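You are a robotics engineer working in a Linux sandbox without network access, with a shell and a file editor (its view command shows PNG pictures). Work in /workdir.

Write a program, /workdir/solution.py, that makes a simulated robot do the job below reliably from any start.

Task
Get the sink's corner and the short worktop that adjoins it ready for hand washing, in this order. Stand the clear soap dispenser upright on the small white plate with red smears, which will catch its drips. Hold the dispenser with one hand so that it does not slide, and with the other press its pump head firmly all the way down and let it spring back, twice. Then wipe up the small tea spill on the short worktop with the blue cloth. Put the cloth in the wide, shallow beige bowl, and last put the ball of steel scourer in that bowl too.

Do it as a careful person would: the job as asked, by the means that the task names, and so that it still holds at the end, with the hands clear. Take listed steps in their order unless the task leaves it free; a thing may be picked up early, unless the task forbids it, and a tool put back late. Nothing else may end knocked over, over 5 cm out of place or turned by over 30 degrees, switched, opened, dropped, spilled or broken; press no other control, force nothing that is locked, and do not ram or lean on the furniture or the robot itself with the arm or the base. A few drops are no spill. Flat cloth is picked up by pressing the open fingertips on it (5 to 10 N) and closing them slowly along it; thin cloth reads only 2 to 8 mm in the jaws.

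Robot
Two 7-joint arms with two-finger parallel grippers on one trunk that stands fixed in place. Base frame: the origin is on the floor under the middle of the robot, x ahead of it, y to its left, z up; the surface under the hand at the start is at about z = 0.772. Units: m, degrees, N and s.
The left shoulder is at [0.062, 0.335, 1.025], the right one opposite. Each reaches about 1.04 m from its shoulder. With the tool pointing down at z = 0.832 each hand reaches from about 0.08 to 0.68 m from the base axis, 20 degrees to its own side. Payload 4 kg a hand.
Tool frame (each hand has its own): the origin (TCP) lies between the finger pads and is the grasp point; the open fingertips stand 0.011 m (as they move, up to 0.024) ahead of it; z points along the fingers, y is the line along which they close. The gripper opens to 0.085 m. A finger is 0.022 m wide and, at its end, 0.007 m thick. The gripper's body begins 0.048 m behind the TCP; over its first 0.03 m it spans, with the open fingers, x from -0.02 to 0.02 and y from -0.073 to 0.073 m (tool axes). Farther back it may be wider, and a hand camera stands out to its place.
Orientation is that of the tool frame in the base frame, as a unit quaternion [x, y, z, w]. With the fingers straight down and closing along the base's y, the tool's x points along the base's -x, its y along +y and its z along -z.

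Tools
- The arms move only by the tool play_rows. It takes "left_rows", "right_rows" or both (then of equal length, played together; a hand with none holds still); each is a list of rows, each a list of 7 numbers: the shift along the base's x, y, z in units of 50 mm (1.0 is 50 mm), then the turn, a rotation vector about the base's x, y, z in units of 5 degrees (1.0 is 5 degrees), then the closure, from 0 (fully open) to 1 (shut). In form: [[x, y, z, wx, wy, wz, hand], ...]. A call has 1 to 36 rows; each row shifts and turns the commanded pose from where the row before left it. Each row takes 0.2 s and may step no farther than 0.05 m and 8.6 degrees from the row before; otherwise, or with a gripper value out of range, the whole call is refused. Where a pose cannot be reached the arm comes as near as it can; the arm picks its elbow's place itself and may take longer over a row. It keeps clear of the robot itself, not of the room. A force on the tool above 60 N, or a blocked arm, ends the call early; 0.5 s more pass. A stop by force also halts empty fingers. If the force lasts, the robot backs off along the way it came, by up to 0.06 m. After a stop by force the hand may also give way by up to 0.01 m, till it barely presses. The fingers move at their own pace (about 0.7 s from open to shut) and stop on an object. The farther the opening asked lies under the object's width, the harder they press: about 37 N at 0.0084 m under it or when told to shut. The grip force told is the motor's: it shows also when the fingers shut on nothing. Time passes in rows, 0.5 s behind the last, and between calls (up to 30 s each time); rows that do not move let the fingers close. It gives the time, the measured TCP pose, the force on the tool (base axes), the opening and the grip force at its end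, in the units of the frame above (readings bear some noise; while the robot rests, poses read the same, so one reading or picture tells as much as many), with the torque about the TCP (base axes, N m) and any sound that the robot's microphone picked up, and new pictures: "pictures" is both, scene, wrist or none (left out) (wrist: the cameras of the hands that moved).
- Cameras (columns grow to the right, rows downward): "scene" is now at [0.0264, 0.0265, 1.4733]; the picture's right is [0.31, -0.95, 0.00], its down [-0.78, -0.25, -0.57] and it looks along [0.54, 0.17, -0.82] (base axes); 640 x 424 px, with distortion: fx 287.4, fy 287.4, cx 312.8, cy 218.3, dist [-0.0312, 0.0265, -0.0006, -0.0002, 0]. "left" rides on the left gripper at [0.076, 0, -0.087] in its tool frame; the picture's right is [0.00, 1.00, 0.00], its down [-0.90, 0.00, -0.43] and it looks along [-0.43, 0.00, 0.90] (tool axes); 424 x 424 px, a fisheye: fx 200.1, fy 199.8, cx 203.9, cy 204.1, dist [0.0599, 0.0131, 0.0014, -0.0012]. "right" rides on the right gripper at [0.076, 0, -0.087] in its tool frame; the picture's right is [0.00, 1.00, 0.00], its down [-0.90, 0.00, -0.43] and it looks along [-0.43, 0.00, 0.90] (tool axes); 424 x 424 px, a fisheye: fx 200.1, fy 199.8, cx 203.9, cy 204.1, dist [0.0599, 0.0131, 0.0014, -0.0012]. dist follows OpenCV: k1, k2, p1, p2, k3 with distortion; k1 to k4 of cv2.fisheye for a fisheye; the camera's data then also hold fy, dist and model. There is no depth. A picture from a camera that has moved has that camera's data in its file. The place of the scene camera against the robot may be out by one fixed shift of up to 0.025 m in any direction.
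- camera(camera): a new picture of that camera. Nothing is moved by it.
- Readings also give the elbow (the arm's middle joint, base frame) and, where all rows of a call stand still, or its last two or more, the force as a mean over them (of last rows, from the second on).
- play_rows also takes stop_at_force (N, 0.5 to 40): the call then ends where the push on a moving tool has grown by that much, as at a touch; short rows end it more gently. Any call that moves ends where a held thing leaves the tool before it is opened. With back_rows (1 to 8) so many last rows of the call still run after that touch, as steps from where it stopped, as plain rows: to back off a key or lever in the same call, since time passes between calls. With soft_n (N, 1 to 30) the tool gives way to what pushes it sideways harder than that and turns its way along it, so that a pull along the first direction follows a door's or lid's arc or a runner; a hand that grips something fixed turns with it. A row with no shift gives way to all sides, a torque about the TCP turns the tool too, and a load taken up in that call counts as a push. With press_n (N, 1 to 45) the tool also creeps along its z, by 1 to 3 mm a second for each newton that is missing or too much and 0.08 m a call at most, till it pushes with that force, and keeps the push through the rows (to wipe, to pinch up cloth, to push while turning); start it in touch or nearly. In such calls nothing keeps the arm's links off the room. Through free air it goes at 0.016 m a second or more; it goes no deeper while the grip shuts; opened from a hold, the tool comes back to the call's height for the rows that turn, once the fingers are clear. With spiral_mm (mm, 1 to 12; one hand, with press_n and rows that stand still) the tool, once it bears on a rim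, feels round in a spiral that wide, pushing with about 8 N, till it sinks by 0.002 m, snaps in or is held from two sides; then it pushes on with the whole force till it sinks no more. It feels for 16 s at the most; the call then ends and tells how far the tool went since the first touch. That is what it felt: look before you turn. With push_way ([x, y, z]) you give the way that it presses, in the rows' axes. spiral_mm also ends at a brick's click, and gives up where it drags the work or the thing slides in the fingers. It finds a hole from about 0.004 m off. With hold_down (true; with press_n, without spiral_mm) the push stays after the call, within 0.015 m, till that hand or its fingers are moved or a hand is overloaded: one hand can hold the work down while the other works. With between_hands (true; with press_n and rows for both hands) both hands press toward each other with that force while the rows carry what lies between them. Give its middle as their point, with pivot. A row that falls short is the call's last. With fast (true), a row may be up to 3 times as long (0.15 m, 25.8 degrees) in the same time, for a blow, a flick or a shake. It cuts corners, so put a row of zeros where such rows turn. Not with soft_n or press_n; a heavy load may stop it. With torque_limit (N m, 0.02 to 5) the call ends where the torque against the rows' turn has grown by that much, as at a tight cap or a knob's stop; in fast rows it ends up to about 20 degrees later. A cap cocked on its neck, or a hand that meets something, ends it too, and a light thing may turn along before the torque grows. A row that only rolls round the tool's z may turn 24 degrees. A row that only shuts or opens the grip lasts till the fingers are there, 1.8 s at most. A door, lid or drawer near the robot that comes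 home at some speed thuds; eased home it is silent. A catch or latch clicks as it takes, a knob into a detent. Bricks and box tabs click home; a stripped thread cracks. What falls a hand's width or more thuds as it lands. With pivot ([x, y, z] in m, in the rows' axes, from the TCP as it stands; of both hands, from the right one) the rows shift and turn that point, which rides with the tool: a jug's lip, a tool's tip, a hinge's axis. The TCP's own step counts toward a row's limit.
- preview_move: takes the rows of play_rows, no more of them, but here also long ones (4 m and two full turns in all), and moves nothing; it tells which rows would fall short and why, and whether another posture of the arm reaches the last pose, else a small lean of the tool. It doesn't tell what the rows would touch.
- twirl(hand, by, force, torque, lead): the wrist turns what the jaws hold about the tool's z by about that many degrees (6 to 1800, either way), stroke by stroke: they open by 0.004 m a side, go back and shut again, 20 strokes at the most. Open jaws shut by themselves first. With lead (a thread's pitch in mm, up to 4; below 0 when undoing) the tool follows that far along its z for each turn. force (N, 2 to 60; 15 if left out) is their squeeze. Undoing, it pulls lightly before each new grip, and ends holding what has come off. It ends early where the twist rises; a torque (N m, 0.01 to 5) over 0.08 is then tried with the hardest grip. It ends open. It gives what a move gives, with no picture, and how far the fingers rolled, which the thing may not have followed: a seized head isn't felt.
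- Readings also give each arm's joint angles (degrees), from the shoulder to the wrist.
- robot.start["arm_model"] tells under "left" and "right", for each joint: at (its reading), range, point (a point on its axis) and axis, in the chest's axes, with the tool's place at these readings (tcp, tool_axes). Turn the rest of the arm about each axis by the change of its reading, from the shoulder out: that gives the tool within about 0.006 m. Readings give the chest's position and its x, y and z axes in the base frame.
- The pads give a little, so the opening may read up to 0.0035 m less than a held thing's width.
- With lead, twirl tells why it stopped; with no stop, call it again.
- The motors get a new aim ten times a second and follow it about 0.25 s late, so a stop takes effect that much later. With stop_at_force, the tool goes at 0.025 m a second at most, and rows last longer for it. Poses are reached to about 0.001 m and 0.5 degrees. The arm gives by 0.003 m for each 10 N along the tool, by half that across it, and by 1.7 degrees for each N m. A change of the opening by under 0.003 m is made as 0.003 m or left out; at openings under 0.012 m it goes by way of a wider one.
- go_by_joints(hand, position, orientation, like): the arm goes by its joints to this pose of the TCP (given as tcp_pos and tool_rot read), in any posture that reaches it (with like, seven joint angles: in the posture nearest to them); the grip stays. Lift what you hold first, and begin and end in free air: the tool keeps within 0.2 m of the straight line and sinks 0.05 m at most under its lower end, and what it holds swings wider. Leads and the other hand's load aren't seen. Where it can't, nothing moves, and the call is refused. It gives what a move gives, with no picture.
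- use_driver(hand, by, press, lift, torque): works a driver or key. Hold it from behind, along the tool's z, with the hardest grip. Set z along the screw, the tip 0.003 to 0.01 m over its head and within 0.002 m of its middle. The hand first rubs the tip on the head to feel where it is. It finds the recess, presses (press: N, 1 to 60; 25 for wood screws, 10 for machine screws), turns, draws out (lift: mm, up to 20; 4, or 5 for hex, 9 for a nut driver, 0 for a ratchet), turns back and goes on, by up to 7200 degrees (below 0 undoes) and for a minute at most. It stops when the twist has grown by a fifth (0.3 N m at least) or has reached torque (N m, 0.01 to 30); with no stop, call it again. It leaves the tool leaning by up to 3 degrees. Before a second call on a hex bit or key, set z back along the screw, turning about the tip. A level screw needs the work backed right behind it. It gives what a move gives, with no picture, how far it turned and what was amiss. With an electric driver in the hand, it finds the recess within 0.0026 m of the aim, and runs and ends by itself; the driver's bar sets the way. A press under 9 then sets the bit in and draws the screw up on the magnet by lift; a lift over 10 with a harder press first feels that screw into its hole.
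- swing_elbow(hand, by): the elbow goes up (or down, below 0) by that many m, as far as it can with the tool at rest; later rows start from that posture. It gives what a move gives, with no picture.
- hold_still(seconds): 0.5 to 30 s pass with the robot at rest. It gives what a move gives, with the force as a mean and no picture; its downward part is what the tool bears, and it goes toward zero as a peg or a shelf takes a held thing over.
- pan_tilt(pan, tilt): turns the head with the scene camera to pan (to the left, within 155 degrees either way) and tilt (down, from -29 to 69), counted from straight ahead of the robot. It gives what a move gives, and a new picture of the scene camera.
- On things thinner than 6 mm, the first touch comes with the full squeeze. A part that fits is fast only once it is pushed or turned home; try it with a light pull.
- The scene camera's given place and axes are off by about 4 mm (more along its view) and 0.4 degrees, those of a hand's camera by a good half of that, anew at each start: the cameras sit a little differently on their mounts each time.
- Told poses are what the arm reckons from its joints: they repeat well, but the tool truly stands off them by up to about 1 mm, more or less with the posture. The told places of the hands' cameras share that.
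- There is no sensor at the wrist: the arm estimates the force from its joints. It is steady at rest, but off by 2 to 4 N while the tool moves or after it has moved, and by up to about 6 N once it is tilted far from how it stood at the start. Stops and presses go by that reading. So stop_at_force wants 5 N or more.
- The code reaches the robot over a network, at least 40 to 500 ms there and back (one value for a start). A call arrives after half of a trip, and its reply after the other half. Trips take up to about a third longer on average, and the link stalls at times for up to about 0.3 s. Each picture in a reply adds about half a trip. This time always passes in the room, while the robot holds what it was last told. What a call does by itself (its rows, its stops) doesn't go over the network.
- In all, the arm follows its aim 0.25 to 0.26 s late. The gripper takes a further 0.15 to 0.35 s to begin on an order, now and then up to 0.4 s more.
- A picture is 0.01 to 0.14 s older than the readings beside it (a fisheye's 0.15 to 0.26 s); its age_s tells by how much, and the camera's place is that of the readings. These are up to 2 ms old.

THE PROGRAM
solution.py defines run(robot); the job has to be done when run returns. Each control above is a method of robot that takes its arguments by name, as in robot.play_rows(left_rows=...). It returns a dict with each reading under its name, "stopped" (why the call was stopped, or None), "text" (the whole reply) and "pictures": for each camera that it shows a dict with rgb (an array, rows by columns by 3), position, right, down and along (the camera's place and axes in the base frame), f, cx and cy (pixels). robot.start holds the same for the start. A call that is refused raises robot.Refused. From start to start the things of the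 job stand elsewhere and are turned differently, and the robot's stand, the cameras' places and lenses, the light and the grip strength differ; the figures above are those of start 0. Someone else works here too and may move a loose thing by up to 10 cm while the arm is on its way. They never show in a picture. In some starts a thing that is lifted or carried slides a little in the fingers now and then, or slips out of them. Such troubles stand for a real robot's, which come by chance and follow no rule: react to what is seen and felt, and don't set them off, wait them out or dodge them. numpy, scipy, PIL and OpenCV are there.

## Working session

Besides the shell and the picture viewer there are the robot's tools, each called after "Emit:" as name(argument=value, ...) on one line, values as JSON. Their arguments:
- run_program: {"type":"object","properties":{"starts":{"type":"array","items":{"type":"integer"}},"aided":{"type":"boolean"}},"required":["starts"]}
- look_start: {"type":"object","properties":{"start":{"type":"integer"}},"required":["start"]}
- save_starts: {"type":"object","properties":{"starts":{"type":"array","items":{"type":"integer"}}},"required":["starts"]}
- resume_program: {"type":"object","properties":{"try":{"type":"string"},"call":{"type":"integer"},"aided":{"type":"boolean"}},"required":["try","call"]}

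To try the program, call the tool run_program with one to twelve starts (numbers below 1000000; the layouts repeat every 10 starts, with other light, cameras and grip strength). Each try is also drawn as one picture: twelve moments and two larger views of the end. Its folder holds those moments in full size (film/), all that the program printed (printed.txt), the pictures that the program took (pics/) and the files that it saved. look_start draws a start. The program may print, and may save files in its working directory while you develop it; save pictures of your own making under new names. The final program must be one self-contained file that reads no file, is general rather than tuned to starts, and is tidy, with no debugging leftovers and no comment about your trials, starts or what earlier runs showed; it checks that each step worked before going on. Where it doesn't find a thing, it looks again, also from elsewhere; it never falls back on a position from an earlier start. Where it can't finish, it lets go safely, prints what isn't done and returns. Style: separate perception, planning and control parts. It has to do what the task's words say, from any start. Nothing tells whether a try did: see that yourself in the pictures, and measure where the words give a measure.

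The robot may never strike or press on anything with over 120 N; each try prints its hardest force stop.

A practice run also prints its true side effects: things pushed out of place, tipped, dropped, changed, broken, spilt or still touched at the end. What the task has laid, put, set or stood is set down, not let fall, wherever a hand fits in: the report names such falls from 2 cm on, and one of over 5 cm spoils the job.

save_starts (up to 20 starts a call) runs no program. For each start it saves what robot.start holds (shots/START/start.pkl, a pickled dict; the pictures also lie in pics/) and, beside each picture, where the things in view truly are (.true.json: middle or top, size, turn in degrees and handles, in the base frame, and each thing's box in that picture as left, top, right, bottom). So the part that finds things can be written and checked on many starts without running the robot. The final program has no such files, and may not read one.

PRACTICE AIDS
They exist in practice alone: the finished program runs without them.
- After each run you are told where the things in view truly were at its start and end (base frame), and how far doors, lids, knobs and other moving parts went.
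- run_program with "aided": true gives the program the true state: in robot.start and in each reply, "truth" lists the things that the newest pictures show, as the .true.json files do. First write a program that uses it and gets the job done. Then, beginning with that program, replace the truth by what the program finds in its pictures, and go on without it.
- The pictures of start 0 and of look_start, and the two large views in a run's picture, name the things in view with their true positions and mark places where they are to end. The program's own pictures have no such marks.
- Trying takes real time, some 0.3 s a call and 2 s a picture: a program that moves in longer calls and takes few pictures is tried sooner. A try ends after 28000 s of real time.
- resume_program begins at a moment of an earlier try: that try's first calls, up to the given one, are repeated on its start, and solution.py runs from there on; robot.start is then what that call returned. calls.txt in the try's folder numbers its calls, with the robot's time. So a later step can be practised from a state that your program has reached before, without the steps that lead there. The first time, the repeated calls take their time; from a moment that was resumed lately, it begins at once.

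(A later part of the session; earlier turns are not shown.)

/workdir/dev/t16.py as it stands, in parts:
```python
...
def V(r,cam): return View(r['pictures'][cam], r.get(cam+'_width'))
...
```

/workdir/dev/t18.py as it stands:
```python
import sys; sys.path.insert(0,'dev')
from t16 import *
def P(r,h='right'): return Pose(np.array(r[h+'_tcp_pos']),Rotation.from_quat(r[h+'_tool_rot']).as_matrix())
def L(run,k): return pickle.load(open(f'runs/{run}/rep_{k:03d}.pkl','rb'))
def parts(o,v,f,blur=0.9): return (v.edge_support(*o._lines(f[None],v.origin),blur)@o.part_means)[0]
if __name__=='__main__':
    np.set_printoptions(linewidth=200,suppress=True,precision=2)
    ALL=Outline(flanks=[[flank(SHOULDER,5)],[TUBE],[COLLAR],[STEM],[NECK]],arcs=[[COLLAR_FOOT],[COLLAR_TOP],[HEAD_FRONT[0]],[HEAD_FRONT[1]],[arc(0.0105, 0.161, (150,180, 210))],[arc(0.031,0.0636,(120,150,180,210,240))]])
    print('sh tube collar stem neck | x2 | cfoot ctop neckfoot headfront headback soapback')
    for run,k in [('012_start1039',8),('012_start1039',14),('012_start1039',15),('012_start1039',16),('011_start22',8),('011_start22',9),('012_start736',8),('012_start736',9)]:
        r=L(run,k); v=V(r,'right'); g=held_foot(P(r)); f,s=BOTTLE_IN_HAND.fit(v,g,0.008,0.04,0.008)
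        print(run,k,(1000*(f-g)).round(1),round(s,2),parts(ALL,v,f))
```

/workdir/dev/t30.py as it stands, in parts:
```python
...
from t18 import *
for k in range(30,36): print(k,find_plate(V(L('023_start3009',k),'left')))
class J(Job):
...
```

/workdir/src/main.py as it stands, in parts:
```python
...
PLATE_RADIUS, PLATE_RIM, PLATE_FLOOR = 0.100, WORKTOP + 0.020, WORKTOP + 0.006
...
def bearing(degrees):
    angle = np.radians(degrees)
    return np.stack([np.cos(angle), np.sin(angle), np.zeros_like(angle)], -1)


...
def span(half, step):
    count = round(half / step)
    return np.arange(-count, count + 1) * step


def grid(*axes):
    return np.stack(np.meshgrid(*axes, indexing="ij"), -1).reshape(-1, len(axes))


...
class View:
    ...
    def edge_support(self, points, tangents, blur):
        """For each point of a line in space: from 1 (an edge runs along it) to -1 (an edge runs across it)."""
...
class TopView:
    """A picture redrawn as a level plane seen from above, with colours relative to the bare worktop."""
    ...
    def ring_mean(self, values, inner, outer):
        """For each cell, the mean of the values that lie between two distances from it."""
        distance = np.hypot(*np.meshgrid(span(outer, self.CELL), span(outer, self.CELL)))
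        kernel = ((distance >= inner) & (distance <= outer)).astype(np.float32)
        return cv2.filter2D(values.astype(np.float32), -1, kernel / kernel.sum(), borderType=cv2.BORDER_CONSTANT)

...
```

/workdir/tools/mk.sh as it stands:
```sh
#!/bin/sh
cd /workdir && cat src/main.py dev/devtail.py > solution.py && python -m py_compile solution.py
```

```bash
cd /workdir && cat > dev/t31.py <<'E'
import sys; sys.path.insert(0,'dev')
from t18 import *
np.set_printoptions(linewidth=220,precision=1,suppress=True)
c=np.array([0.447,-0.08]); angles=np.arange(0,360,6.0)
for k in (22,30,32):
    r=L('023_start3009',k); v=V(r,'left'); top=TopView(v,PLATE_RIM)
    smears = (top.red > 0.04) & (top.blue > -2 * top.red) & (top.bright > -0.5)
    pale = top.seen & ~top.is_beige & (top.bright > -0.15)
    i=tuple(np.rint((c-top.XY[0,0])/top.CELL).astype(int))
    print(k,'smear %.3f pale %.2f'%(top.ring_mean(smears,0,0.06)[i],top.ring_mean(pale,0,0.08)[i]))
    cs=c+grid(span(0.006,0.001),span(0.006,0.001))
    for blur in (1.4,0.8):
        e=v.edge_support(np.column_stack([cs,np.full(len(cs),PLATE_RIM)])[:,None]+0.1*bearing(angles),bearing(angles+90),blur)
        b=e.mean(1).argmax(); print(blur,'%.3f'%e.mean(1).max(),'%.3f'%e.clip(0).mean(1).max(),cs[b]*1000)
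    print(e[b][::2])
E
python dev/t31.py
```

```text
22 smear 0.527 pale 0.96
1.4 0.504 0.504 [447. -79.]
0.8 0.646 0.646 [447. -80.]
[0.9 0.9 0.8 0.9 0.9 0.9 0.9 0.9 0.9 0.8 0.9 0.8 0.7 0.7 0.6 0.5 0.5 0.4 0.2 0.  0.  0.1 0.3 0.6 0.7 0.7 0.7 0.8 0.9 0.9]
30 smear 0.365 pale 0.51
1.4 0.187 0.226 [447. -80.]
0.8 0.231 0.279 [447. -80.]
[-0.4 -0.3  0.1  0.2 -0.1  0.1  0.6  0.2  0.9  0.8  0.8  0.7  0.6  0.5  0.5  0.5  0.3  0.4  0.1  0.   0.   0.   0.2  0.3 -0.4 -0.1  0.3 -0.2  0.   0.2]
32 smear 0.241 pale 0.44
1.4 0.144 0.209 [449. -79.]
0.8 0.193 0.262 [450. -79.]
[ 0.3  0.3 -0.4 -0.2  0.1 -0.1 -0.3 -0.6  0.8  0.8  0.8  0.6  0.5  0.5  0.3  0.5  0.4  0.5  0.2  0.3  0.   0.   0.4 -0.2 -0.2 -0.   0.1  0.   0.3  0.3]
```

```bash
cd /workdir && cat src/main.py dev/prelude.py dev/devtail.py > solution.py && python -m py_compile solution.py; rm -rf runs/00[1-9]_* 2>/dev/null
```

```text
(no output)
```

Emit:
run_program(starts=[3009,3021,3034,3036])

```text
start 3009: the program ran to its end; ended at 350 s after 253 calls; force stops 0; side effects: none; picture: runs/024_start3009/film.png
truly, at the start (base frame, m): clear soap dispenser middle [0.586, -0.261, 0.972], turned -162.0 degrees; side plate middle [0.447, -0.08, 0.91], turned -90.0 degrees; soap pump middle [0.581, -0.256, 1.056], slid to -0.0 (shut 0.0, open 0.009); blue scouring cloth middle [0.594, 0.129, 0.912], its own corners [[0.539, 0.162, 0.901], [0.561, 0.072, 0.901], [0.639, 0.106, 0.931], [0.639, 0.192, 0.901]], 94% lying open; pasta bowl middle [0.398, 0.391, 0.922], turned -5.0 degrees; steel scourer middle [0.773, 0.112, 0.912], turned 121.0 degrees
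truly, at the end (base frame, m): clear soap dispenser middle [0.447, -0.08, 0.978], turned 164.0 degrees; side plate middle [0.447, -0.08, 0.91], turned -90.0 degrees; soap pump middle [0.446, -0.072, 1.062], slid to -0.0 (shut 0.0, open 0.009); blue scouring cloth middle [0.469, 0.453, 0.943], its own corners [[0.407, 0.441, 0.937], [0.473, 0.39, 0.937], [0.522, 0.469, 0.957], [0.461, 0.519, 0.908]], 91% lying open; pasta bowl middle [0.397, 0.392, 0.922], turned -7.0 degrees; steel scourer middle [0.394, 0.387, 0.919], turned 163.0 degrees; creased paper towel middle [0.729, -0.287, 0.932], its own corners [[0.725, -0.225, 0.9], [0.762, -0.316, 0.9], [0.781, -0.339, 0.961], [0.711, -0.247, 0.973]], 29% lying open; yellow sponge middle [0.782, -0.388, 0.911]
truly, parts that move: soap pump slides from 0 (shut) to 9 (open) mm: -0 at the start, -0 to 9 on the way, -0 at the end; hot tap turns from 0 (shut) to 90 (open) degrees: 0 at the start, 0 to 0 on the way, 0 at the end; swivel spout turns from 0 (shut) to 80 (open) degrees: 0 at the start, 0 to 0 on the way, 0 at the end; cold tap turns from 0 (shut) to 90 (open) degrees: 0 at the start, 0 to 0 on the way, 0 at the end; right pan cupboard door turns from 0 (shut) to 108 (open) degrees: 0 at the start, 0 to 0 on the way, 0 at the end; food waste caddy handle turns from -94 (shut) to 94 (open) degrees: -94 at the start, -94 to -94 on the way, -94 at the end; food waste caddy lid turns from 0 (shut) to 108 (open) degrees: -0 at the start, -0 to -0 on the way, -0 at the end; left pan cupboard door turns from 0 (shut) to 108 (open) degrees: 0 at the start, 0 to 0 on the way, 0 at the end
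bottle [ 0.586 -0.26 ] -> [ 0.502 -0.316]
scourer [0.775 0.109] -> [0.743 0.204]
cloth [0.594 0.125] -> [0.603 0.025]
stale {'find_bottle': 0, 'find_cloth': 2, 'find_scourer': 3, 'find_plate': 2, 'find_bowl': 3}
A try to put the scourer in the bowl ended early: the fingers have not closed on the scourer.
The job is done.
t 348.4 pics 72 calls 253

start 3021: the program ran to its end; ended at 421 s after 320 calls; force stops 0; side effects: none; picture: runs/024_start3021/film.png
truly, at the start (base frame, m): clear soap dispenser middle [0.511, -0.206, 0.972], turned 128.0 degrees; side plate middle [0.447, -0.03, 0.91], turned -90.0 degrees; soap pump middle [0.514, -0.199, 1.056], slid to -0.0 (shut 0.0, open 0.009); blue scouring cloth middle [0.594, 0.179, 0.912], its own corners [[0.539, 0.212, 0.901], [0.561, 0.122, 0.901], [0.639, 0.156, 0.931], [0.639, 0.242, 0.901]], 94% lying open; pasta bowl middle [0.336, 0.471, 0.922], turned 180.0 degrees; steel scourer middle [0.735, 0.08, 0.912], turned -45.0 degrees
truly, at the end (base frame, m): clear soap dispenser middle [0.444, -0.036, 0.978], turned 120.0 degrees; side plate middle [0.448, -0.03, 0.91], turned -90.0 degrees; soap pump middle [0.448, -0.03, 1.062], slid to -0.0 (shut 0.0, open 0.009); blue scouring cloth middle [0.339, 0.489, 0.916], its own corners [[0.279, 0.472, 0.92], [0.343, 0.423, 0.906], [0.386, 0.494, 0.932], [0.338, 0.562, 0.947]], 92% lying open; pasta bowl middle [0.34, 0.476, 0.922], turned 176.0 degrees; steel scourer middle [0.345, 0.471, 0.925], turned 20.0 degrees; creased paper towel middle [0.729, -0.237, 0.932], its own corners [[0.725, -0.175, 0.9], [0.762, -0.266, 0.9], [0.781, -0.289, 0.961], [0.711, -0.197, 0.973]], 29% lying open; yellow sponge middle [0.782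, -0.338, 0.911]
truly, parts that move: soap pump slides from 0 (shut) to 9 (open) mm: -0 at the start, -0 to 9 on the way, -0 at the end; hot tap turns from 0 (shut) to 90 (open) degrees: 0 at the start, 0 to 0 on the way, 0 at the end; swivel spout turns from 0 (shut) to 80 (open) degrees: 0 at the start, 0 to 0 on the way, 0 at the end; cold tap turns from 0 (shut) to 90 (open) degrees: 0 at the start, 0 to 0 on the way, 0 at the end; right pan cupboard door turns from 0 (shut) to 108 (open) degrees: 0 at the start, 0 to 0 on the way, 0 at the end; food waste caddy lid turns from 0 (shut) to 108 (open) degrees: -0 at the start, -0 to -0 on the way, -0 at the end; food waste caddy handle turns from -94 (shut) to 94 (open) degrees: -94 at the start, -94 to -94 on the way, -94 at the end; left pan cupboard door turns from 0 (shut) to 108 (open) degrees: 0 at the start, 0 to 0 on the way, 0 at the end
bottle [ 0.511 -0.202] -> [ 0.413 -0.181]
scourer [0.727 0.077] -> [0.66  0.002]
cloth [0.591 0.172] -> [0.69  0.162]
stale {'find_bottle': 2, 'find_cloth': 1, 'find_scourer': 3, 'find_plate': 2, 'find_bowl': 2}
A try to put the cloth in the bowl ended early: the cloth does not lie inside the bowl.
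A try to put the cloth in the bowl ended early: the cloth is not in the fingers.
A try to put the cloth in the bowl ended early: the cloth is not in the fingers.
A try to put the scourer in the bowl ended early: the fingers have not closed on the scourer.
The job is done.
t 420.6 pics 85 calls 320

start 3034: the program ran to its end; ended at 340 s after 264 calls; force stops 0; side effects: none; picture: runs/024_start3034/film.png
truly, at the start (base frame, m): clear soap dispenser middle [0.538, -0.257, 0.972], turned -12.0 degrees; side plate middle [0.447, -0.08, 0.91], turned -90.0 degrees; soap pump middle [0.54, -0.265, 1.056], slid to -0.0 (shut 0.0, open 0.009); blue scouring cloth middle [0.594, 0.129, 0.912], its own corners [[0.539, 0.162, 0.901], [0.561, 0.072, 0.901], [0.639, 0.106, 0.931], [0.639, 0.192, 0.901]], 94% lying open; pasta bowl middle [0.381, 0.406, 0.922], turned -33.0 degrees; steel scourer middle [0.752, 0.07, 0.912], turned 139.0 degrees
truly, at the end (base frame, m): clear soap dispenser middle [0.448, -0.079, 0.978], turned 139.0 degrees; side plate middle [0.448, -0.08, 0.91], turned -90.0 degrees; soap pump middle [0.45, -0.071, 1.062], slid to -0.0 (shut 0.0, open 0.009); blue scouring cloth middle [0.377, 0.419, 0.917], its own corners [[0.316, 0.425, 0.928], [0.354, 0.36, 0.906], [0.425, 0.405, 0.928], [0.407, 0.486, 0.947]], 92% lying open; pasta bowl middle [0.381, 0.406, 0.922], turned -33.0 degrees; steel scourer middle [0.382, 0.405, 0.926], turned -174.0 degrees; creased paper towel middle [0.729, -0.287, 0.932], its own corners [[0.725, -0.225, 0.9], [0.762, -0.316, 0.9], [0.781, -0.339, 0.961], [0.711, -0.247, 0.973]], 29% lying open; yellow sponge middle [0.782, -0.388, 0.911]
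truly, parts that move: soap pump slides from 0 (shut) to 9 (open) mm: -0 at the start, -0 to 9 on the way, -0 at the end; hot tap turns from 0 (shut) to 90 (open) degrees: 0 at the start, 0 to 0 on the way, 0 at the end; swivel spout turns from 0 (shut) to 80 (open) degrees: 0 at the start, 0 to 0 on the way, 0 at the end; cold tap turns from 0 (shut) to 90 (open) degrees: 0 at the start, 0 to 0 on the way, 0 at the end; right pan cupboard door turns from 0 (shut) to 108 (open) degrees: 0 at the start, 0 to 0 on the way, 0 at the end; food waste caddy lid turns from 0 (shut) to 108 (open) degrees: -0 at the start, -0 to -0 on the way, -0 at the end; food waste caddy handle turns from -94 (shut) to 94 (open) degrees: -94 at the start, -94 to -94 on the way, -94 at the end; left pan cupboard door turns from 0 (shut) to 108 (open) degrees: 0 at the start, 0 to 0 on the way, 0 at the end
bottle [ 0.54  -0.253] -> [ 0.619 -0.192]
scourer [0.748 0.073] -> [ 0.688 -0.007]
cloth [0.592 0.128] -> [0.5   0.089]
stale {'find_bottle': 2, 'find_cloth': 0, 'find_scourer': 0, 'find_plate': 0, 'find_bowl': 0}
The job is done.
t 339.2 pics 73 calls 264

start 3036: the program ran to its end; ended at 343 s after 272 calls; force stops 0; side effects: none; picture: runs/024_start3036/film.png
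truly, at the start (base frame, m): clear soap dispenser middle [0.428, -0.216, 0.972], turned -81.0 degrees; side plate middle [0.447, -0.03, 0.91], turned -90.0 degrees; soap pump middle [0.422, -0.221, 1.056], slid to -0.0 (shut 0.0, open 0.009); blue scouring cloth middle [0.594, 0.179, 0.912], its own corners [[0.539, 0.212, 0.901], [0.561, 0.122, 0.901], [0.639, 0.156, 0.931], [0.639, 0.242, 0.901]], 94% lying open; pasta bowl middle [0.351, 0.397, 0.922], turned -14.0 degrees; steel scourer middle [0.705, 0.065, 0.912], turned 34.0 degrees
truly, at the end (base frame, m): clear soap dispenser middle [0.444, -0.036, 0.978], turned 168.0 degrees; side plate middle [0.448, -0.03, 0.91], turned -90.0 degrees; soap pump middle [0.442, -0.029, 1.062], slid to -0.0 (shut 0.0, open 0.009); blue scouring cloth middle [0.355, 0.406, 0.916], its own corners [[0.298, 0.396, 0.907], [0.339, 0.348, 0.907], [0.403, 0.401, 0.929], [0.369, 0.476, 0.945]], 89% lying open; pasta bowl middle [0.351, 0.397, 0.922], turned -14.0 degrees; steel scourer middle [0.367, 0.398, 0.927], turned 80.0 degrees; creased paper towel middle [0.729, -0.237, 0.932], its own corners [[0.725, -0.175, 0.9], [0.762, -0.266, 0.9], [0.781, -0.289, 0.961], [0.711, -0.197, 0.973]], 29% lying open; yellow sponge middle [0.782, -0.338, 0.911]
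truly, parts that move: soap pump slides from 0 (shut) to 9 (open) mm: -0 at the start, -0 to 9 on the way, -0 at the end; hot tap turns from 0 (shut) to 90 (open) degrees: 0 at the start, 0 to 0 on the way, 0 at the end; swivel spout turns from 0 (shut) to 80 (open) degrees: 0 at the start, 0 to 0 on the way, 0 at the end; cold tap turns from 0 (shut) to 90 (open) degrees: 0 at the start, 0 to 0 on the way, 0 at the end; right pan cupboard door turns from 0 (shut) to 108 (open) degrees: 0 at the start, 0 to 0 on the way, 0 at the end; food waste caddy lid turns from 0 (shut) to 108 (open) degrees: -0 at the start, -0 to -0 on the way, -0 at the end; food waste caddy handle turns from -94 (shut) to 94 (open) degrees: -94 at the start, -94 to -94 on the way, -94 at the end
bottle [ 0.425 -0.213] -> [ 0.517 -0.251]
scourer [0.701 0.061] -> [0.61  0.019]
cloth [0.59  0.171] -> [0.672 0.114]
stale {'find_bottle': 0, 'find_cloth': 2, 'find_scourer': 3, 'find_plate': 2, 'find_bowl': 0}
A try to put the scourer in the bowl ended early: the fingers have not closed on the scourer.
The job is done.
t 342.7 pics 75 calls 272
```

```bash
cd /workdir && cp src/main.py src/main_v3.py && sh tools/mk.sh
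```

```text
(no output)
```

Emit:
run_program(starts=[2067,4100,4211,4322,4433,4544,4655,4766,4877,4988,5099,5110])

```text
start 2067: the program ran to its end; ended at 211 s after 179 calls; force stops 0; side effects: none; picture: runs/025_start2067/film.png
truly, at the start (base frame, m): clear soap dispenser middle [0.524, -0.19, 0.972], turned -105.0 degrees; side plate middle [0.447, -0.03, 0.91], turned -90.0 degrees; soap pump middle [0.516, -0.192, 1.056], slid to -0.0 (shut 0.0, open 0.009); blue scouring cloth middle [0.594, 0.179, 0.912], its own corners [[0.539, 0.212, 0.901], [0.561, 0.122, 0.901], [0.639, 0.156, 0.931], [0.639, 0.242, 0.901]], 94% lying open; pasta bowl middle [0.376, 0.433, 0.922], turned -127.0 degrees; steel scourer middle [0.741, 0.174, 0.912], turned 169.0 degrees
truly, at the end (base frame, m): clear soap dispenser middle [0.446, -0.031, 0.978], turned 177.0 degrees; side plate middle [0.448, -0.03, 0.91], turned -90.0 degrees; soap pump middle [0.443, -0.024, 1.062], slid to -0.0 (shut 0.0, open 0.009); blue scouring cloth middle [0.376, 0.437, 0.915], its own corners [[0.313, 0.429, 0.922], [0.379, 0.372, 0.919], [0.42, 0.439, 0.933], [0.385, 0.511, 0.941]], 93% lying open; pasta bowl middle [0.376, 0.433, 0.922], turned -127.0 degrees; steel scourer middle [0.376, 0.428, 0.922], turned -142.0 degrees; creased paper towel middle [0.729, -0.237, 0.932], its own corners [[0.725, -0.175, 0.9], [0.762, -0.266, 0.9], [0.781, -0.289, 0.961], [0.711, -0.197, 0.973]], 29% lying open; yellow sponge middle [0.782, -0.338, 0.911]
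truly, parts that move: soap pump slides from 0 (shut) to 9 (open) mm: -0 at the start, -0 to 9 on the way, -0 at the end; hot tap turns from 0 (shut) to 90 (open) degrees: 0 at the start, 0 to 0 on the way, 0 at the end; swivel spout turns from 0 (shut) to 80 (open) degrees: 0 at the start, 0 to 0 on the way, 0 at the end; cold tap turns from 0 (shut) to 90 (open) degrees: 0 at the start, 0 to 0 on the way, 0 at the end; right pan cupboard door turns from 0 (shut) to 108 (open) degrees: 0 at the start, 0 to 0 on the way, 0 at the end; food waste caddy lid turns from 0 (shut) to 108 (open) degrees: -0 at the start, -0 to -0 on the way, -0 at the end; food waste caddy handle turns from -94 (shut) to 94 (open) degrees: -94 at the start, -94 to -94 on the way, -94 at the end; left pan cupboard door turns from 0 (shut) to 108 (open) degrees: 0 at the start, 0 to 0 on the way, 0 at the end
The job is done.
t 209.9 pics 53 calls 179

start 4100: the program ran to its end; ended at 254 s after 165 calls; force stops 0; side effects: none; picture: runs/025_start4100/film.png
truly, at the start (base frame, m): clear soap dispenser middle [0.627, -0.197, 0.972], turned 77.0 degrees; side plate middle [0.447, -0.08, 0.91], turned -90.0 degrees; soap pump middle [0.634, -0.195, 1.056], slid to -0.0 (shut 0.0, open 0.009); blue scouring cloth middle [0.594, 0.129, 0.912], its own corners [[0.539, 0.162, 0.901], [0.561, 0.072, 0.901], [0.639, 0.106, 0.931], [0.639, 0.192, 0.901]], 94% lying open; pasta bowl middle [0.37, 0.408, 0.922], turned -170.0 degrees; steel scourer middle [0.697, 0.202, 0.912], turned -26.0 degrees
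truly, at the end (base frame, m): clear soap dispenser middle [0.443, -0.084, 0.978], turned 140.0 degrees; side plate middle [0.448, -0.08, 0.91], turned -90.0 degrees; soap pump middle [0.445, -0.076, 1.062], slid to -0.0 (shut 0.0, open 0.009); blue scouring cloth middle [0.367, 0.412, 0.916], its own corners [[0.306, 0.412, 0.923], [0.346, 0.367, 0.907], [0.42, 0.405, 0.92], [0.389, 0.481, 0.939]], 87% lying open; pasta bowl middle [0.37, 0.408, 0.922], turned -170.0 degrees; steel scourer middle [0.381, 0.405, 0.929], turned 10.0 degrees; creased paper towel middle [0.729, -0.287, 0.932], its own corners [[0.725, -0.225, 0.9], [0.762, -0.316, 0.9], [0.781, -0.339, 0.961], [0.711, -0.247, 0.973]], 29% lying open; yellow sponge middle [0.782, -0.388, 0.911]
truly, parts that move: soap pump slides from 0 (shut) to 9 (open) mm: -0 at the start, -0 to 9 on the way, -0 at the end; hot tap turns from 0 (shut) to 90 (open) degrees: 0 at the start, 0 to 0 on the way, 0 at the end; swivel spout turns from 0 (shut) to 80 (open) degrees: 0 at the start, 0 to 0 on the way, 0 at the end; cold tap turns from 0 (shut) to 90 (open) degrees: 0 at the start, 0 to 0 on the way, 0 at the end; right pan cupboard door turns from 0 (shut) to 108 (open) degrees: 0 at the start, 0 to 0 on the way, 0 at the end; food waste caddy lid turns from 0 (shut) to 108 (open) degrees: -0 at the start, -0 to -0 on the way, -0 at the end; food waste caddy handle turns from -94 (shut) to 94 (open) degrees: -94 at the start, -94 to -94 on the way, -94 at the end; left pan cupboard door turns from 0 (shut) to 108 (open) degrees: 0 at the start, 0 to 0 on the way, 0 at the end
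The job is done.
t 252.2 pics 51 calls 165

start 4211: the program ran to its end; ended at 180 s after 157 calls; force stops 0; side effects: none; picture: runs/025_start4211/film.png
truly, at the start (base frame, m): clear soap dispenser middle [0.511, -0.206, 0.972], turned 128.0 degrees; side plate middle [0.447, -0.03, 0.91], turned -90.0 degrees; soap pump middle [0.514, -0.199, 1.056], slid to -0.0 (shut 0.0, open 0.009); blue scouring cloth middle [0.594, 0.179, 0.912], its own corners [[0.539, 0.212, 0.901], [0.561, 0.122, 0.901], [0.639, 0.156, 0.931], [0.639, 0.242, 0.901]], 94% lying open; pasta bowl middle [0.336, 0.471, 0.922], turned 180.0 degrees; steel scourer middle [0.735, 0.08, 0.912], turned -45.0 degrees
truly, at the end (base frame, m): clear soap dispenser middle [0.443, -0.025, 0.978], turned 140.0 degrees; side plate middle [0.448, -0.03, 0.91], turned -90.0 degrees; soap pump middle [0.445, -0.018, 1.062], slid to -0.0 (shut 0.0, open 0.009); blue scouring cloth middle [0.332, 0.475, 0.917], its own corners [[0.294, 0.454, 0.907], [0.318, 0.427, 0.911], [0.38, 0.472, 0.927], [0.348, 0.545, 0.938]], 82% lying open; pasta bowl middle [0.336, 0.471, 0.922], turned 180.0 degrees; steel scourer middle [0.333, 0.486, 0.928], turned 12.0 degrees; creased paper towel middle [0.729, -0.237, 0.932], its own corners [[0.725, -0.175, 0.9], [0.762, -0.266, 0.9], [0.781, -0.289, 0.961], [0.711, -0.197, 0.973]], 29% lying open; yellow sponge middle [0.782, -0.338, 0.911]
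truly, parts that move: soap pump slides from 0 (shut) to 9 (open) mm: -0 at the start, -0 to 9 on the way, -0 at the end; hot tap turns from 0 (shut) to 90 (open) degrees: 0 at the start, 0 to 0 on the way, 0 at the end; swivel spout turns from 0 (shut) to 80 (open) degrees: 0 at the start, 0 to 0 on the way, 0 at the end; cold tap turns from 0 (shut) to 90 (open) degrees: 0 at the start, 0 to 0 on the way, 0 at the end; right pan cupboard door turns from 0 (shut) to 108 (open) degrees: 0 at the start, 0 to 0 on the way, 0 at the end; food waste caddy lid turns from 0 (shut) to 108 (open) degrees: -0 at the start, -0 to -0 on the way, -0 at the end; food waste caddy handle turns from -94 (shut) to 94 (open) degrees: -94 at the start, -94 to -94 on the way, -94 at the end; left pan cupboard door turns from 0 (shut) to 108 (open) degrees: 0 at the start, 0 to 0 on the way, 0 at the end
The job is done.
t 179.4 pics 49 calls 157

start 4322: the program ran to its end; ended at 182 s after 156 calls; force stops 0; side effects: none; picture: runs/025_start4322/film.png
truly, at the start (base frame, m): clear soap dispenser middle [0.658, -0.276, 0.972], turned 113.0 degrees; side plate middle [0.447, -0.08, 0.91], turned -90.0 degrees; soap pump middle [0.663, -0.27, 1.056], slid to -0.0 (shut 0.0, open 0.009); blue scouring cloth middle [0.594, 0.129, 0.912], its own corners [[0.539, 0.162, 0.901], [0.561, 0.072, 0.901], [0.639, 0.106, 0.931], [0.639, 0.192, 0.901]], 94% lying open; pasta bowl middle [0.374, 0.413, 0.922], turned -46.0 degrees; steel scourer middle [0.775, 0.059, 0.912], turned -130.0 degrees; cold tap middle [0.705, -0.764, 1.154], turned to 0.0 degrees (shut 0.0, open 90.0)
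truly, at the end (base frame, m): clear soap dispenser middle [0.446, -0.08, 0.978], turned 158.0 degrees; side plate middle [0.448, -0.08, 0.91], turned -90.0 degrees; soap pump middle [0.445, -0.073, 1.062], slid to -0.0 (shut 0.0, open 0.009); blue scouring cloth middle [0.376, 0.424, 0.916], its own corners [[0.316, 0.439, 0.924], [0.35, 0.366, 0.906], [0.42, 0.406, 0.931], [0.413, 0.487, 0.946]], 91% lying open; pasta bowl middle [0.374, 0.413, 0.922], turned -46.0 degrees; steel scourer middle [0.371, 0.405, 0.922], turned -95.0 degrees; creased paper towel middle [0.729, -0.287, 0.932], its own corners [[0.725, -0.225, 0.9], [0.762, -0.316, 0.9], [0.781, -0.339, 0.961], [0.711, -0.247, 0.973]], 29% lying open; yellow sponge middle [0.782, -0.388, 0.911]
truly, parts that move: soap pump slides from 0 (shut) to 9 (open) mm: -0 at the start, -0 to 9 on the way, -0 at the end; cold tap turns from 0 (shut) to 90 (open) degrees: 0 at the start, 0 to 0 on the way, 0 at the end; right pan cupboard door turns from 0 (shut) to 108 (open) degrees: 0 at the start, 0 to 0 on the way, 0 at the end; food waste caddy lid turns from 0 (shut) to 108 (open) degrees: -0 at the start, -0 to -0 on the way, -0 at the end; food waste caddy handle turns from -94 (shut) to 94 (open) degrees: -94 at the start, -94 to -94 on the way, -94 at the end; left pan cupboard door turns from 0 (shut) to 108 (open) degrees: 0 at the start, 0 to 0 on the way, 0 at the end
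The job is done.
t 182.0 pics 49 calls 156

start 4433: the program ran to its end; ended at 248 s after 165 calls; force stops 0; side effects: none; picture: runs/025_start4433/film.png
truly, at the start (base frame, m): clear soap dispenser middle [0.529, -0.293, 0.972], turned -172.0 degrees; side plate middle [0.397, -0.08, 0.91], turned -90.0 degrees; soap pump middle [0.525, -0.287, 1.056], slid to -0.0 (shut 0.0, open 0.009); blue scouring cloth middle [0.544, 0.129, 0.912], its own corners [[0.489, 0.162, 0.901], [0.511, 0.072, 0.901], [0.589, 0.106, 0.931], [0.589, 0.192, 0.901]], 94% lying open; pasta bowl middle [0.409, 0.386, 0.922], turned 111.0 degrees; steel scourer middle [0.731, 0.018, 0.912], turned -82.0 degrees
truly, at the end (base frame, m): clear soap dispenser middle [0.395, -0.083, 0.978], turned 174.0 degrees; side plate middle [0.398, -0.08, 0.91], turned -90.0 degrees; soap pump middle [0.392, -0.076, 1.062], slid to -0.0 (shut 0.0, open 0.009); blue scouring cloth middle [0.409, 0.398, 0.917], its own corners [[0.366, 0.39, 0.907], [0.383, 0.34, 0.906], [0.46, 0.385, 0.922], [0.439, 0.465, 0.947]], 88% lying open; pasta bowl middle [0.409, 0.386, 0.922], turned 111.0 degrees; steel scourer middle [0.409, 0.376, 0.928], turned -41.0 degrees; creased paper towel middle [0.679, -0.287, 0.932], its own corners [[0.675, -0.225, 0.9], [0.712, -0.316, 0.9], [0.731, -0.339, 0.961], [0.661, -0.247, 0.973]], 29% lying open; yellow sponge middle [0.732, -0.388, 0.911]; coffee pot middle [0.69, 0.39, 1.0], turned -120.0 degrees
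truly, parts that move: soap pump slides from 0 (shut) to 9 (open) mm: -0 at the start, -0 to 9 on the way, -0 at the end; hot tap turns from 0 (shut) to 90 (open) degrees: 0 at the start, 0 to 0 on the way, 0 at the end; swivel spout turns from 0 (shut) to 80 (open) degrees: 0 at the start, 0 to 0 on the way, 0 at the end; cold tap turns from 0 (shut) to 90 (open) degrees: 0 at the start, 0 to 0 on the way, 0 at the end; right pan cupboard door turns from 0 (shut) to 108 (open) degrees: 0 at the start, 0 to 0 on the way, 0 at the end; food waste caddy handle turns from -94 (shut) to 94 (open) degrees: -94 at the start, -94 to -94 on the way, -94 at the end; food waste caddy lid turns from 0 (shut) to 108 (open) degrees: -0 at the start, -0 to -0 on the way, -0 at the end
The job is done.
t 246.8 pics 51 calls 165

start 4544: the program ran to its end; ended at 276 s after 188 calls; force stops 0; side effects: none; picture: runs/025_start4544/film.png
truly, at the start (base frame, m): clear soap dispenser middle [0.538, -0.257, 0.972], turned -12.0 degrees; side plate middle [0.447, -0.08, 0.91], turned -90.0 degrees; soap pump middle [0.54, -0.265, 1.056], slid to -0.0 (shut 0.0, open 0.009); blue scouring cloth middle [0.594, 0.129, 0.912], its own corners [[0.539, 0.162, 0.901], [0.561, 0.072, 0.901], [0.639, 0.106, 0.931], [0.639, 0.192, 0.901]], 94% lying open; pasta bowl middle [0.381, 0.406, 0.922], turned -33.0 degrees; steel scourer middle [0.752, 0.07, 0.912], turned 139.0 degrees
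truly, at the end (base frame, m): clear soap dispenser middle [0.449, -0.083, 0.978], turned 133.0 degrees; side plate middle [0.448, -0.08, 0.91], turned -90.0 degrees; soap pump middle [0.452, -0.076, 1.062], slid to -0.0 (shut 0.0, open 0.009); blue scouring cloth middle [0.38, 0.417, 0.916], its own corners [[0.32, 0.43, 0.926], [0.355, 0.362, 0.907], [0.423, 0.402, 0.933], [0.415, 0.482, 0.944]], 90% lying open; pasta bowl middle [0.381, 0.406, 0.922], turned -33.0 degrees; steel scourer middle [0.382, 0.402, 0.924], turned -177.0 degrees; creased paper towel middle [0.729, -0.287, 0.932], its own corners [[0.725, -0.225, 0.9], [0.762, -0.316, 0.9], [0.781, -0.339, 0.961], [0.711, -0.247, 0.973]], 29% lying open; yellow sponge middle [0.782, -0.388, 0.911]
truly, parts that move: soap pump slides from 0 (shut) to 9 (open) mm: -0 at the start, -0 to 9 on the way, -0 at the end; hot tap turns from 0 (shut) to 90 (open) degrees: 0 at the start, 0 to 0 on the way, 0 at the end; swivel spout turns from 0 (shut) to 80 (open) degrees: 0 at the start, 0 to 0 on the way, 0 at the end; cold tap turns from 0 (shut) to 90 (open) degrees: 0 at the start, 0 to 0 on the way, 0 at the end; right pan cupboard door turns from 0 (shut) to 108 (open) degrees: 0 at the start, 0 to 0 on the way, 0 at the end; food waste caddy lid turns from 0 (shut) to 108 (open) degrees: -0 at the start, -0 to -0 on the way, -0 at the end; food waste caddy handle turns from -94 (shut) to 94 (open) degrees: -94 at the start, -94 to -94 on the way, -94 at the end; left pan cupboard door turns from 0 (shut) to 108 (open) degrees: 0 at the start, 0 to 0 on the way, 0 at the end
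The job is done.
t 274.2 pics 55 calls 188

start 4655: the program ran to its end; ended at 257 s after 164 calls; force stops 0; side effects: none; picture: runs/025_start4655/film.png
truly, at the start (base frame, m): clear soap dispenser middle [0.639, -0.245, 0.972], turned 150.0 degrees; side plate middle [0.447, -0.13, 0.91], turned -90.0 degrees; soap pump middle [0.64, -0.237, 1.056], slid to -0.0 (shut 0.0, open 0.009); blue scouring cloth middle [0.594, 0.079, 0.912], its own corners [[0.539, 0.112, 0.901], [0.561, 0.022, 0.901], [0.639, 0.056, 0.931], [0.639, 0.142, 0.901]], 94% lying open; pasta bowl middle [0.353, 0.32, 0.922], turned 176.0 degrees; steel scourer middle [0.685, -0.041, 0.912], turned -109.0 degrees
truly, at the end (base frame, m): clear soap dispenser middle [0.444, -0.128, 0.978], turned 169.0 degrees; side plate middle [0.448, -0.13, 0.91], turned -90.0 degrees; soap pump middle [0.442, -0.12, 1.062], slid to -0.0 (shut 0.0, open 0.009); blue scouring cloth middle [0.357, 0.329, 0.916], its own corners [[0.299, 0.353, 0.923], [0.322, 0.28, 0.907], [0.395, 0.306, 0.933], [0.403, 0.387, 0.944]], 90% lying open; pasta bowl middle [0.353, 0.32, 0.922], turned 176.0 degrees; steel scourer middle [0.355, 0.319, 0.923], turned -81.0 degrees; creased paper towel middle [0.729, -0.337, 0.932], its own corners [[0.725, -0.275, 0.9], [0.762, -0.366, 0.9], [0.781, -0.389, 0.961], [0.711, -0.297, 0.973]], 29% lying open; hot tap middle [0.706, -0.672, 1.15], turned to 0.0 degrees (shut 0.0, open 90.0); yellow sponge middle [0.782, -0.438, 0.911]; coffee pot middle [0.74, 0.34, 1.0], turned -120.0 degrees
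truly, parts that move: soap pump slides from 0 (shut) to 9 (open) mm: -0 at the start, -0 to 9 on the way, -0 at the end; hot tap turns from 0 (shut) to 90 (open) degrees: 0 at the start, 0 to 0 on the way, 0 at the end; swivel spout turns from 0 (shut) to 80 (open) degrees: 0 at the start, 0 to 0 on the way, 0 at the end; right pan cupboard door turns from 0 (shut) to 108 (open) degrees: 0 at the start, 0 to 0 on the way, 0 at the end; food waste caddy lid turns from 0 (shut) to 108 (open) degrees: -0 at the start, -0 to -0 on the way, -0 at the end; food waste caddy handle turns from -94 (shut) to 94 (open) degrees: -94 at the start, -94 to -94 on the way, -94 at the end; left pan cupboard door turns from 0 (shut) to 108 (open) degrees: 0 at the start, 0 to 0 on the way, 0 at the end
The job is done.
t 255.1 pics 51 calls 164

start 4766: the program ran to its end; ended at 241 s after 192 calls; force stops 0; side effects: none; picture: runs/025_start4766/film.png
truly, at the start (base frame, m): clear soap dispenser middle [0.428, -0.216, 0.972], turned -81.0 degrees; side plate middle [0.447, -0.03, 0.91], turned -90.0 degrees; soap pump middle [0.422, -0.221, 1.056], slid to -0.0 (shut 0.0, open 0.009); blue scouring cloth middle [0.594, 0.179, 0.912], its own corners [[0.539, 0.212, 0.901], [0.561, 0.122, 0.901], [0.639, 0.156, 0.931], [0.639, 0.242, 0.901]], 94% lying open; pasta bowl middle [0.351, 0.397, 0.922], turned -14.0 degrees; steel scourer middle [0.705, 0.065, 0.912], turned 34.0 degrees
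truly, at the end (base frame, m): clear soap dispenser middle [0.448, -0.03, 0.978], turned 163.0 degrees; side plate middle [0.448, -0.03, 0.91], turned -90.0 degrees; soap pump middle [0.447, -0.023, 1.062], slid to -0.0 (shut 0.0, open 0.009); blue scouring cloth middle [0.35, 0.409, 0.918], its own corners [[0.302, 0.399, 0.907], [0.33, 0.35, 0.907], [0.396, 0.399, 0.929], [0.374, 0.477, 0.947]], 86% lying open; pasta bowl middle [0.351, 0.397, 0.922], turned -14.0 degrees; steel scourer middle [0.361, 0.396, 0.925], turned 73.0 degrees; creased paper towel middle [0.729, -0.237, 0.932], its own corners [[0.725, -0.175, 0.9], [0.762, -0.266, 0.9], [0.781, -0.289, 0.961], [0.711, -0.197, 0.973]], 29% lying open; yellow sponge middle [0.782, -0.338, 0.911]
truly, parts that move: soap pump slides from 0 (shut) to 9 (open) mm: -0 at the start, -0 to 9 on the way, -0 at the end; hot tap turns from 0 (shut) to 90 (open) degrees: 0 at the start, 0 to 0 on the way, 0 at the end; swivel spout turns from 0 (shut) to 80 (open) degrees: 0 at the start, 0 to 0 on the way, 0 at the end; cold tap turns from 0 (shut) to 90 (open) degrees: 0 at the start, 0 to 0 on the way, 0 at the end; right pan cupboard door turns from 0 (shut) to 108 (open) degrees: 0 at the start, 0 to 0 on the way, 0 at the end; food waste caddy lid turns from 0 (shut) to 108 (open) degrees: -0 at the start, -0 to -0 on the way, -0 at the end; food waste caddy handle turns from -94 (shut) to 94 (open) degrees: -94 at the start, -94 to -94 on the way, -94 at the end
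The job is done.
t 240.5 pics 55 calls 192

start 4877: the program ran to its end; ended at 206 s after 180 calls; force stops 0; side effects: none; picture: runs/025_start4877/film.png
truly, at the start (base frame, m): clear soap dispenser middle [0.524, -0.19, 0.972], turned -105.0 degrees; side plate middle [0.447, -0.03, 0.91], turned -90.0 degrees; soap pump middle [0.516, -0.192, 1.056], slid to -0.0 (shut 0.0, open 0.009); blue scouring cloth middle [0.594, 0.179, 0.912], its own corners [[0.539, 0.212, 0.901], [0.561, 0.122, 0.901], [0.639, 0.156, 0.931], [0.639, 0.242, 0.901]], 94% lying open; pasta bowl middle [0.376, 0.433, 0.922], turned -127.0 degrees; steel scourer middle [0.741, 0.174, 0.912], turned 169.0 degrees
truly, at the end (base frame, m): clear soap dispenser middle [0.441, -0.033, 0.978], turned -175.0 degrees; side plate middle [0.448, -0.03, 0.91], turned -90.0 degrees; soap pump middle [0.437, -0.026, 1.062], slid to -0.0 (shut 0.0, open 0.009); blue scouring cloth middle [0.376, 0.445, 0.916], its own corners [[0.314, 0.454, 0.925], [0.356, 0.384, 0.906], [0.424, 0.434, 0.929], [0.403, 0.514, 0.946]], 94% lying open; pasta bowl middle [0.376, 0.433, 0.922], turned -127.0 degrees; steel scourer middle [0.374, 0.427, 0.922], turned -148.0 degrees; creased paper towel middle [0.729, -0.237, 0.932], its own corners [[0.725, -0.175, 0.9], [0.762, -0.266, 0.9], [0.781, -0.289, 0.961], [0.711, -0.197, 0.973]], 29% lying open; yellow sponge middle [0.782, -0.338, 0.911]
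truly, parts that move: soap pump slides from 0 (shut) to 9 (open) mm: -0 at the start, -0 to 9 on the way, -0 at the end; hot tap turns from 0 (shut) to 90 (open) degrees: 0 at the start, 0 to 0 on the way, 0 at the end; swivel spout turns from 0 (shut) to 80 (open) degrees: 0 at the start, 0 to 0 on the way, 0 at the end; cold tap turns from 0 (shut) to 90 (open) degrees: 0 at the start, 0 to 0 on the way, 0 at the end; right pan cupboard door turns from 0 (shut) to 108 (open) degrees: 0 at the start, 0 to 0 on the way, 0 at the end; food waste caddy lid turns from 0 (shut) to 108 (open) degrees: -0 at the start, -0 to -0 on the way, -0 at the end; food waste caddy handle turns from -94 (shut) to 94 (open) degrees: -94 at the start, -94 to -94 on the way, -94 at the end; left pan cupboard door turns from 0 (shut) to 108 (open) degrees: 0 at the start, 0 to 0 on the way, 0 at the end
The job is done.
t 205.6 pics 53 calls 180

start 4988: the program ran to its end; ended at 207 s after 190 calls; force stops 0; side effects: none; picture: runs/025_start4988/film.png
truly, at the start (base frame, m): clear soap dispenser middle [0.498, -0.193, 0.972], turned -25.0 degrees; side plate middle [0.447, -0.03, 0.91], turned -90.0 degrees; soap pump middle [0.498, -0.201, 1.056], slid to -0.0 (shut 0.0, open 0.009); blue scouring cloth middle [0.594, 0.179, 0.912], its own corners [[0.539, 0.212, 0.901], [0.561, 0.122, 0.901], [0.639, 0.156, 0.931], [0.639, 0.242, 0.901]], 94% lying open; pasta bowl middle [0.371, 0.422, 0.922], turned -175.0 degrees; steel scourer middle [0.774, 0.016, 0.912], turned 96.0 degrees
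truly, at the end (base frame, m): clear soap dispenser middle [0.447, -0.028, 0.978], turned 122.0 degrees; side plate middle [0.448, -0.03, 0.91], turned -90.0 degrees; soap pump middle [0.451, -0.022, 1.062], slid to -0.0 (shut 0.0, open 0.009); blue scouring cloth middle [0.379, 0.428, 0.917], its own corners [[0.319, 0.436, 0.907], [0.355, 0.373, 0.906], [0.417, 0.405, 0.941], [0.42, 0.45, 0.915]], 76% lying open; pasta bowl middle [0.371, 0.422, 0.922], turned -175.0 degrees; steel scourer middle [0.371, 0.413, 0.927], turned 143.0 degrees; creased paper towel middle [0.729, -0.237, 0.932], its own corners [[0.725, -0.175, 0.9], [0.762, -0.266, 0.9], [0.781, -0.289, 0.961], [0.711, -0.197, 0.973]], 29% lying open; yellow sponge middle [0.782, -0.338, 0.911]
truly, parts that move: soap pump slides from 0 (shut) to 9 (open) mm: -0 at the start, -0 to 9 on the way, -0 at the end; hot tap turns from 0 (shut) to 90 (open) degrees: 0 at the start, 0 to 0 on the way, 0 at the end; cold tap turns from 0 (shut) to 90 (open) degrees: 0 at the start, 0 to 0 on the way, 0 at the end; right pan cupboard door turns from 0 (shut) to 108 (open) degrees: 0 at the start, 0 to 0 on the way, 0 at the end; food waste caddy lid turns from 0 (shut) to 108 (open) degrees: -0 at the start, -0 to -0 on the way, -0 at the end; food waste caddy handle turns from -94 (shut) to 94 (open) degrees: -94 at the start, -94 to -94 on the way, -94 at the end; left pan cupboard door turns from 0 (shut) to 108 (open) degrees: 0 at the start, 0 to 0 on the way, 0 at the end
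The job is done.
t 206.4 pics 55 calls 190

start 5099: the program ran to its end; ended at 193 s after 166 calls; force stops 0; side effects: none; picture: runs/025_start5099/film.png
truly, at the start (base frame, m): clear soap dispenser middle [0.586, -0.261, 0.972], turned -162.0 degrees; side plate middle [0.447, -0.08, 0.91], turned -90.0 degrees; soap pump middle [0.581, -0.256, 1.056], slid to -0.0 (shut 0.0, open 0.009); blue scouring cloth middle [0.594, 0.129, 0.912], its own corners [[0.539, 0.162, 0.901], [0.561, 0.072, 0.901], [0.639, 0.106, 0.931], [0.639, 0.192, 0.901]], 94% lying open; pasta bowl middle [0.398, 0.391, 0.922], turned -5.0 degrees; steel scourer middle [0.773, 0.112, 0.912], turned 121.0 degrees
truly, at the end (base frame, m): clear soap dispenser middle [0.444, -0.074, 0.978], turned -178.0 degrees; side plate middle [0.448, -0.08, 0.91], turned -90.0 degrees; soap pump middle [0.441, -0.067, 1.062], slid to -0.0 (shut 0.0, open 0.009); blue scouring cloth middle [0.392, 0.409, 0.918], its own corners [[0.335, 0.418, 0.932], [0.376, 0.345, 0.907], [0.44, 0.399, 0.931], [0.413, 0.479, 0.947]], 90% lying open; pasta bowl middle [0.398, 0.391, 0.922], turned -5.0 degrees; steel scourer middle [0.389, 0.386, 0.921], turned 161.0 degrees; hot tap middle [0.705, -0.623, 1.15], turned to 0.0 degrees (shut 0.0, open 90.0); creased paper towel middle [0.729, -0.287, 0.932], its own corners [[0.725, -0.225, 0.9], [0.762, -0.316, 0.9], [0.781, -0.339, 0.961], [0.711, -0.247, 0.973]], 29% lying open; yellow sponge middle [0.782, -0.388, 0.911]
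truly, parts that move: soap pump slides from 0 (shut) to 9 (open) mm: -0 at the start, -0 to 9 on the way, -0 at the end; hot tap turns from 0 (shut) to 90 (open) degrees: 0 at the start, 0 to 0 on the way, 0 at the end; swivel spout turns from 0 (shut) to 80 (open) degrees: 0 at the start, 0 to 0 on the way, 0 at the end; cold tap turns from 0 (shut) to 90 (open) degrees: 0 at the start, 0 to 0 on the way, 0 at the end; right pan cupboard door turns from 0 (shut) to 108 (open) degrees: 0 at the start, 0 to 0 on the way, 0 at the end; food waste caddy lid turns from 0 (shut) to 108 (open) degrees: -0 at the start, -0 to -0 on the way, -0 at the end; food waste caddy handle turns from -94 (shut) to 94 (open) degrees: -94 at the start, -94 to -94 on the way, -94 at the end
The job is done.
t 192.4 pics 51 calls 166

start 5110: the program ran to its end; ended at 220 s after 167 calls; force stops 0; side effects: none; picture: runs/025_start5110/film.png
truly, at the start (base frame, m): clear soap dispenser middle [0.627, -0.197, 0.972], turned 77.0 degrees; side plate middle [0.447, -0.08, 0.91], turned -90.0 degrees; soap pump middle [0.634, -0.195, 1.056], slid to -0.0 (shut 0.0, open 0.009); blue scouring cloth middle [0.594, 0.129, 0.912], its own corners [[0.539, 0.162, 0.901], [0.561, 0.072, 0.901], [0.639, 0.106, 0.931], [0.639, 0.192, 0.901]], 94% lying open; pasta bowl middle [0.37, 0.408, 0.922], turned -170.0 degrees; steel scourer middle [0.697, 0.202, 0.912], turned -26.0 degrees
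truly, at the end (base frame, m): clear soap dispenser middle [0.45, -0.075, 0.978], turned 138.0 degrees; side plate middle [0.448, -0.08, 0.91], turned -90.0 degrees; soap pump middle [0.452, -0.067, 1.062], slid to -0.0 (shut 0.0, open 0.009); blue scouring cloth middle [0.374, 0.414, 0.916], its own corners [[0.312, 0.427, 0.92], [0.352, 0.359, 0.907], [0.42, 0.397, 0.93], [0.418, 0.442, 0.918]], 81% lying open; pasta bowl middle [0.37, 0.408, 0.922], turned -170.0 degrees; steel scourer middle [0.371, 0.399, 0.926], turned 7.0 degrees; creased paper towel middle [0.729, -0.287, 0.932], its own corners [[0.725, -0.225, 0.9], [0.762, -0.316, 0.9], [0.781, -0.339, 0.961], [0.711, -0.247, 0.973]], 29% lying open; yellow sponge middle [0.782, -0.388, 0.911]
truly, parts that move: soap pump slides from 0 (shut) to 9 (open) mm: -0 at the start, -0 to 9 on the way, -0 at the end; hot tap turns from 0 (shut) to 90 (open) degrees: 0 at the start, 0 to 0 on the way, 0 at the end; cold tap turns from 0 (shut) to 90 (open) degrees: 0 at the start, 0 to 0 on the way, 0 at the end; right pan cupboard door turns from 0 (shut) to 108 (open) degrees: 0 at the start, 0 to 0 on the way, 0 at the end; food waste caddy lid turns from 0 (shut) to 108 (open) degrees: -0 at the start, -0 to -0 on the way, -0 at the end; food waste caddy handle turns from -94 (shut) to 94 (open) degrees: -94 at the start, -94 to -94 on the way, -94 at the end; left pan cupboard door turns from 0 (shut) to 108 (open) degrees: 0 at the start, 0 to 0 on the way, 0 at the end
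The job is done.
t 218.9 pics 51 calls 167
```

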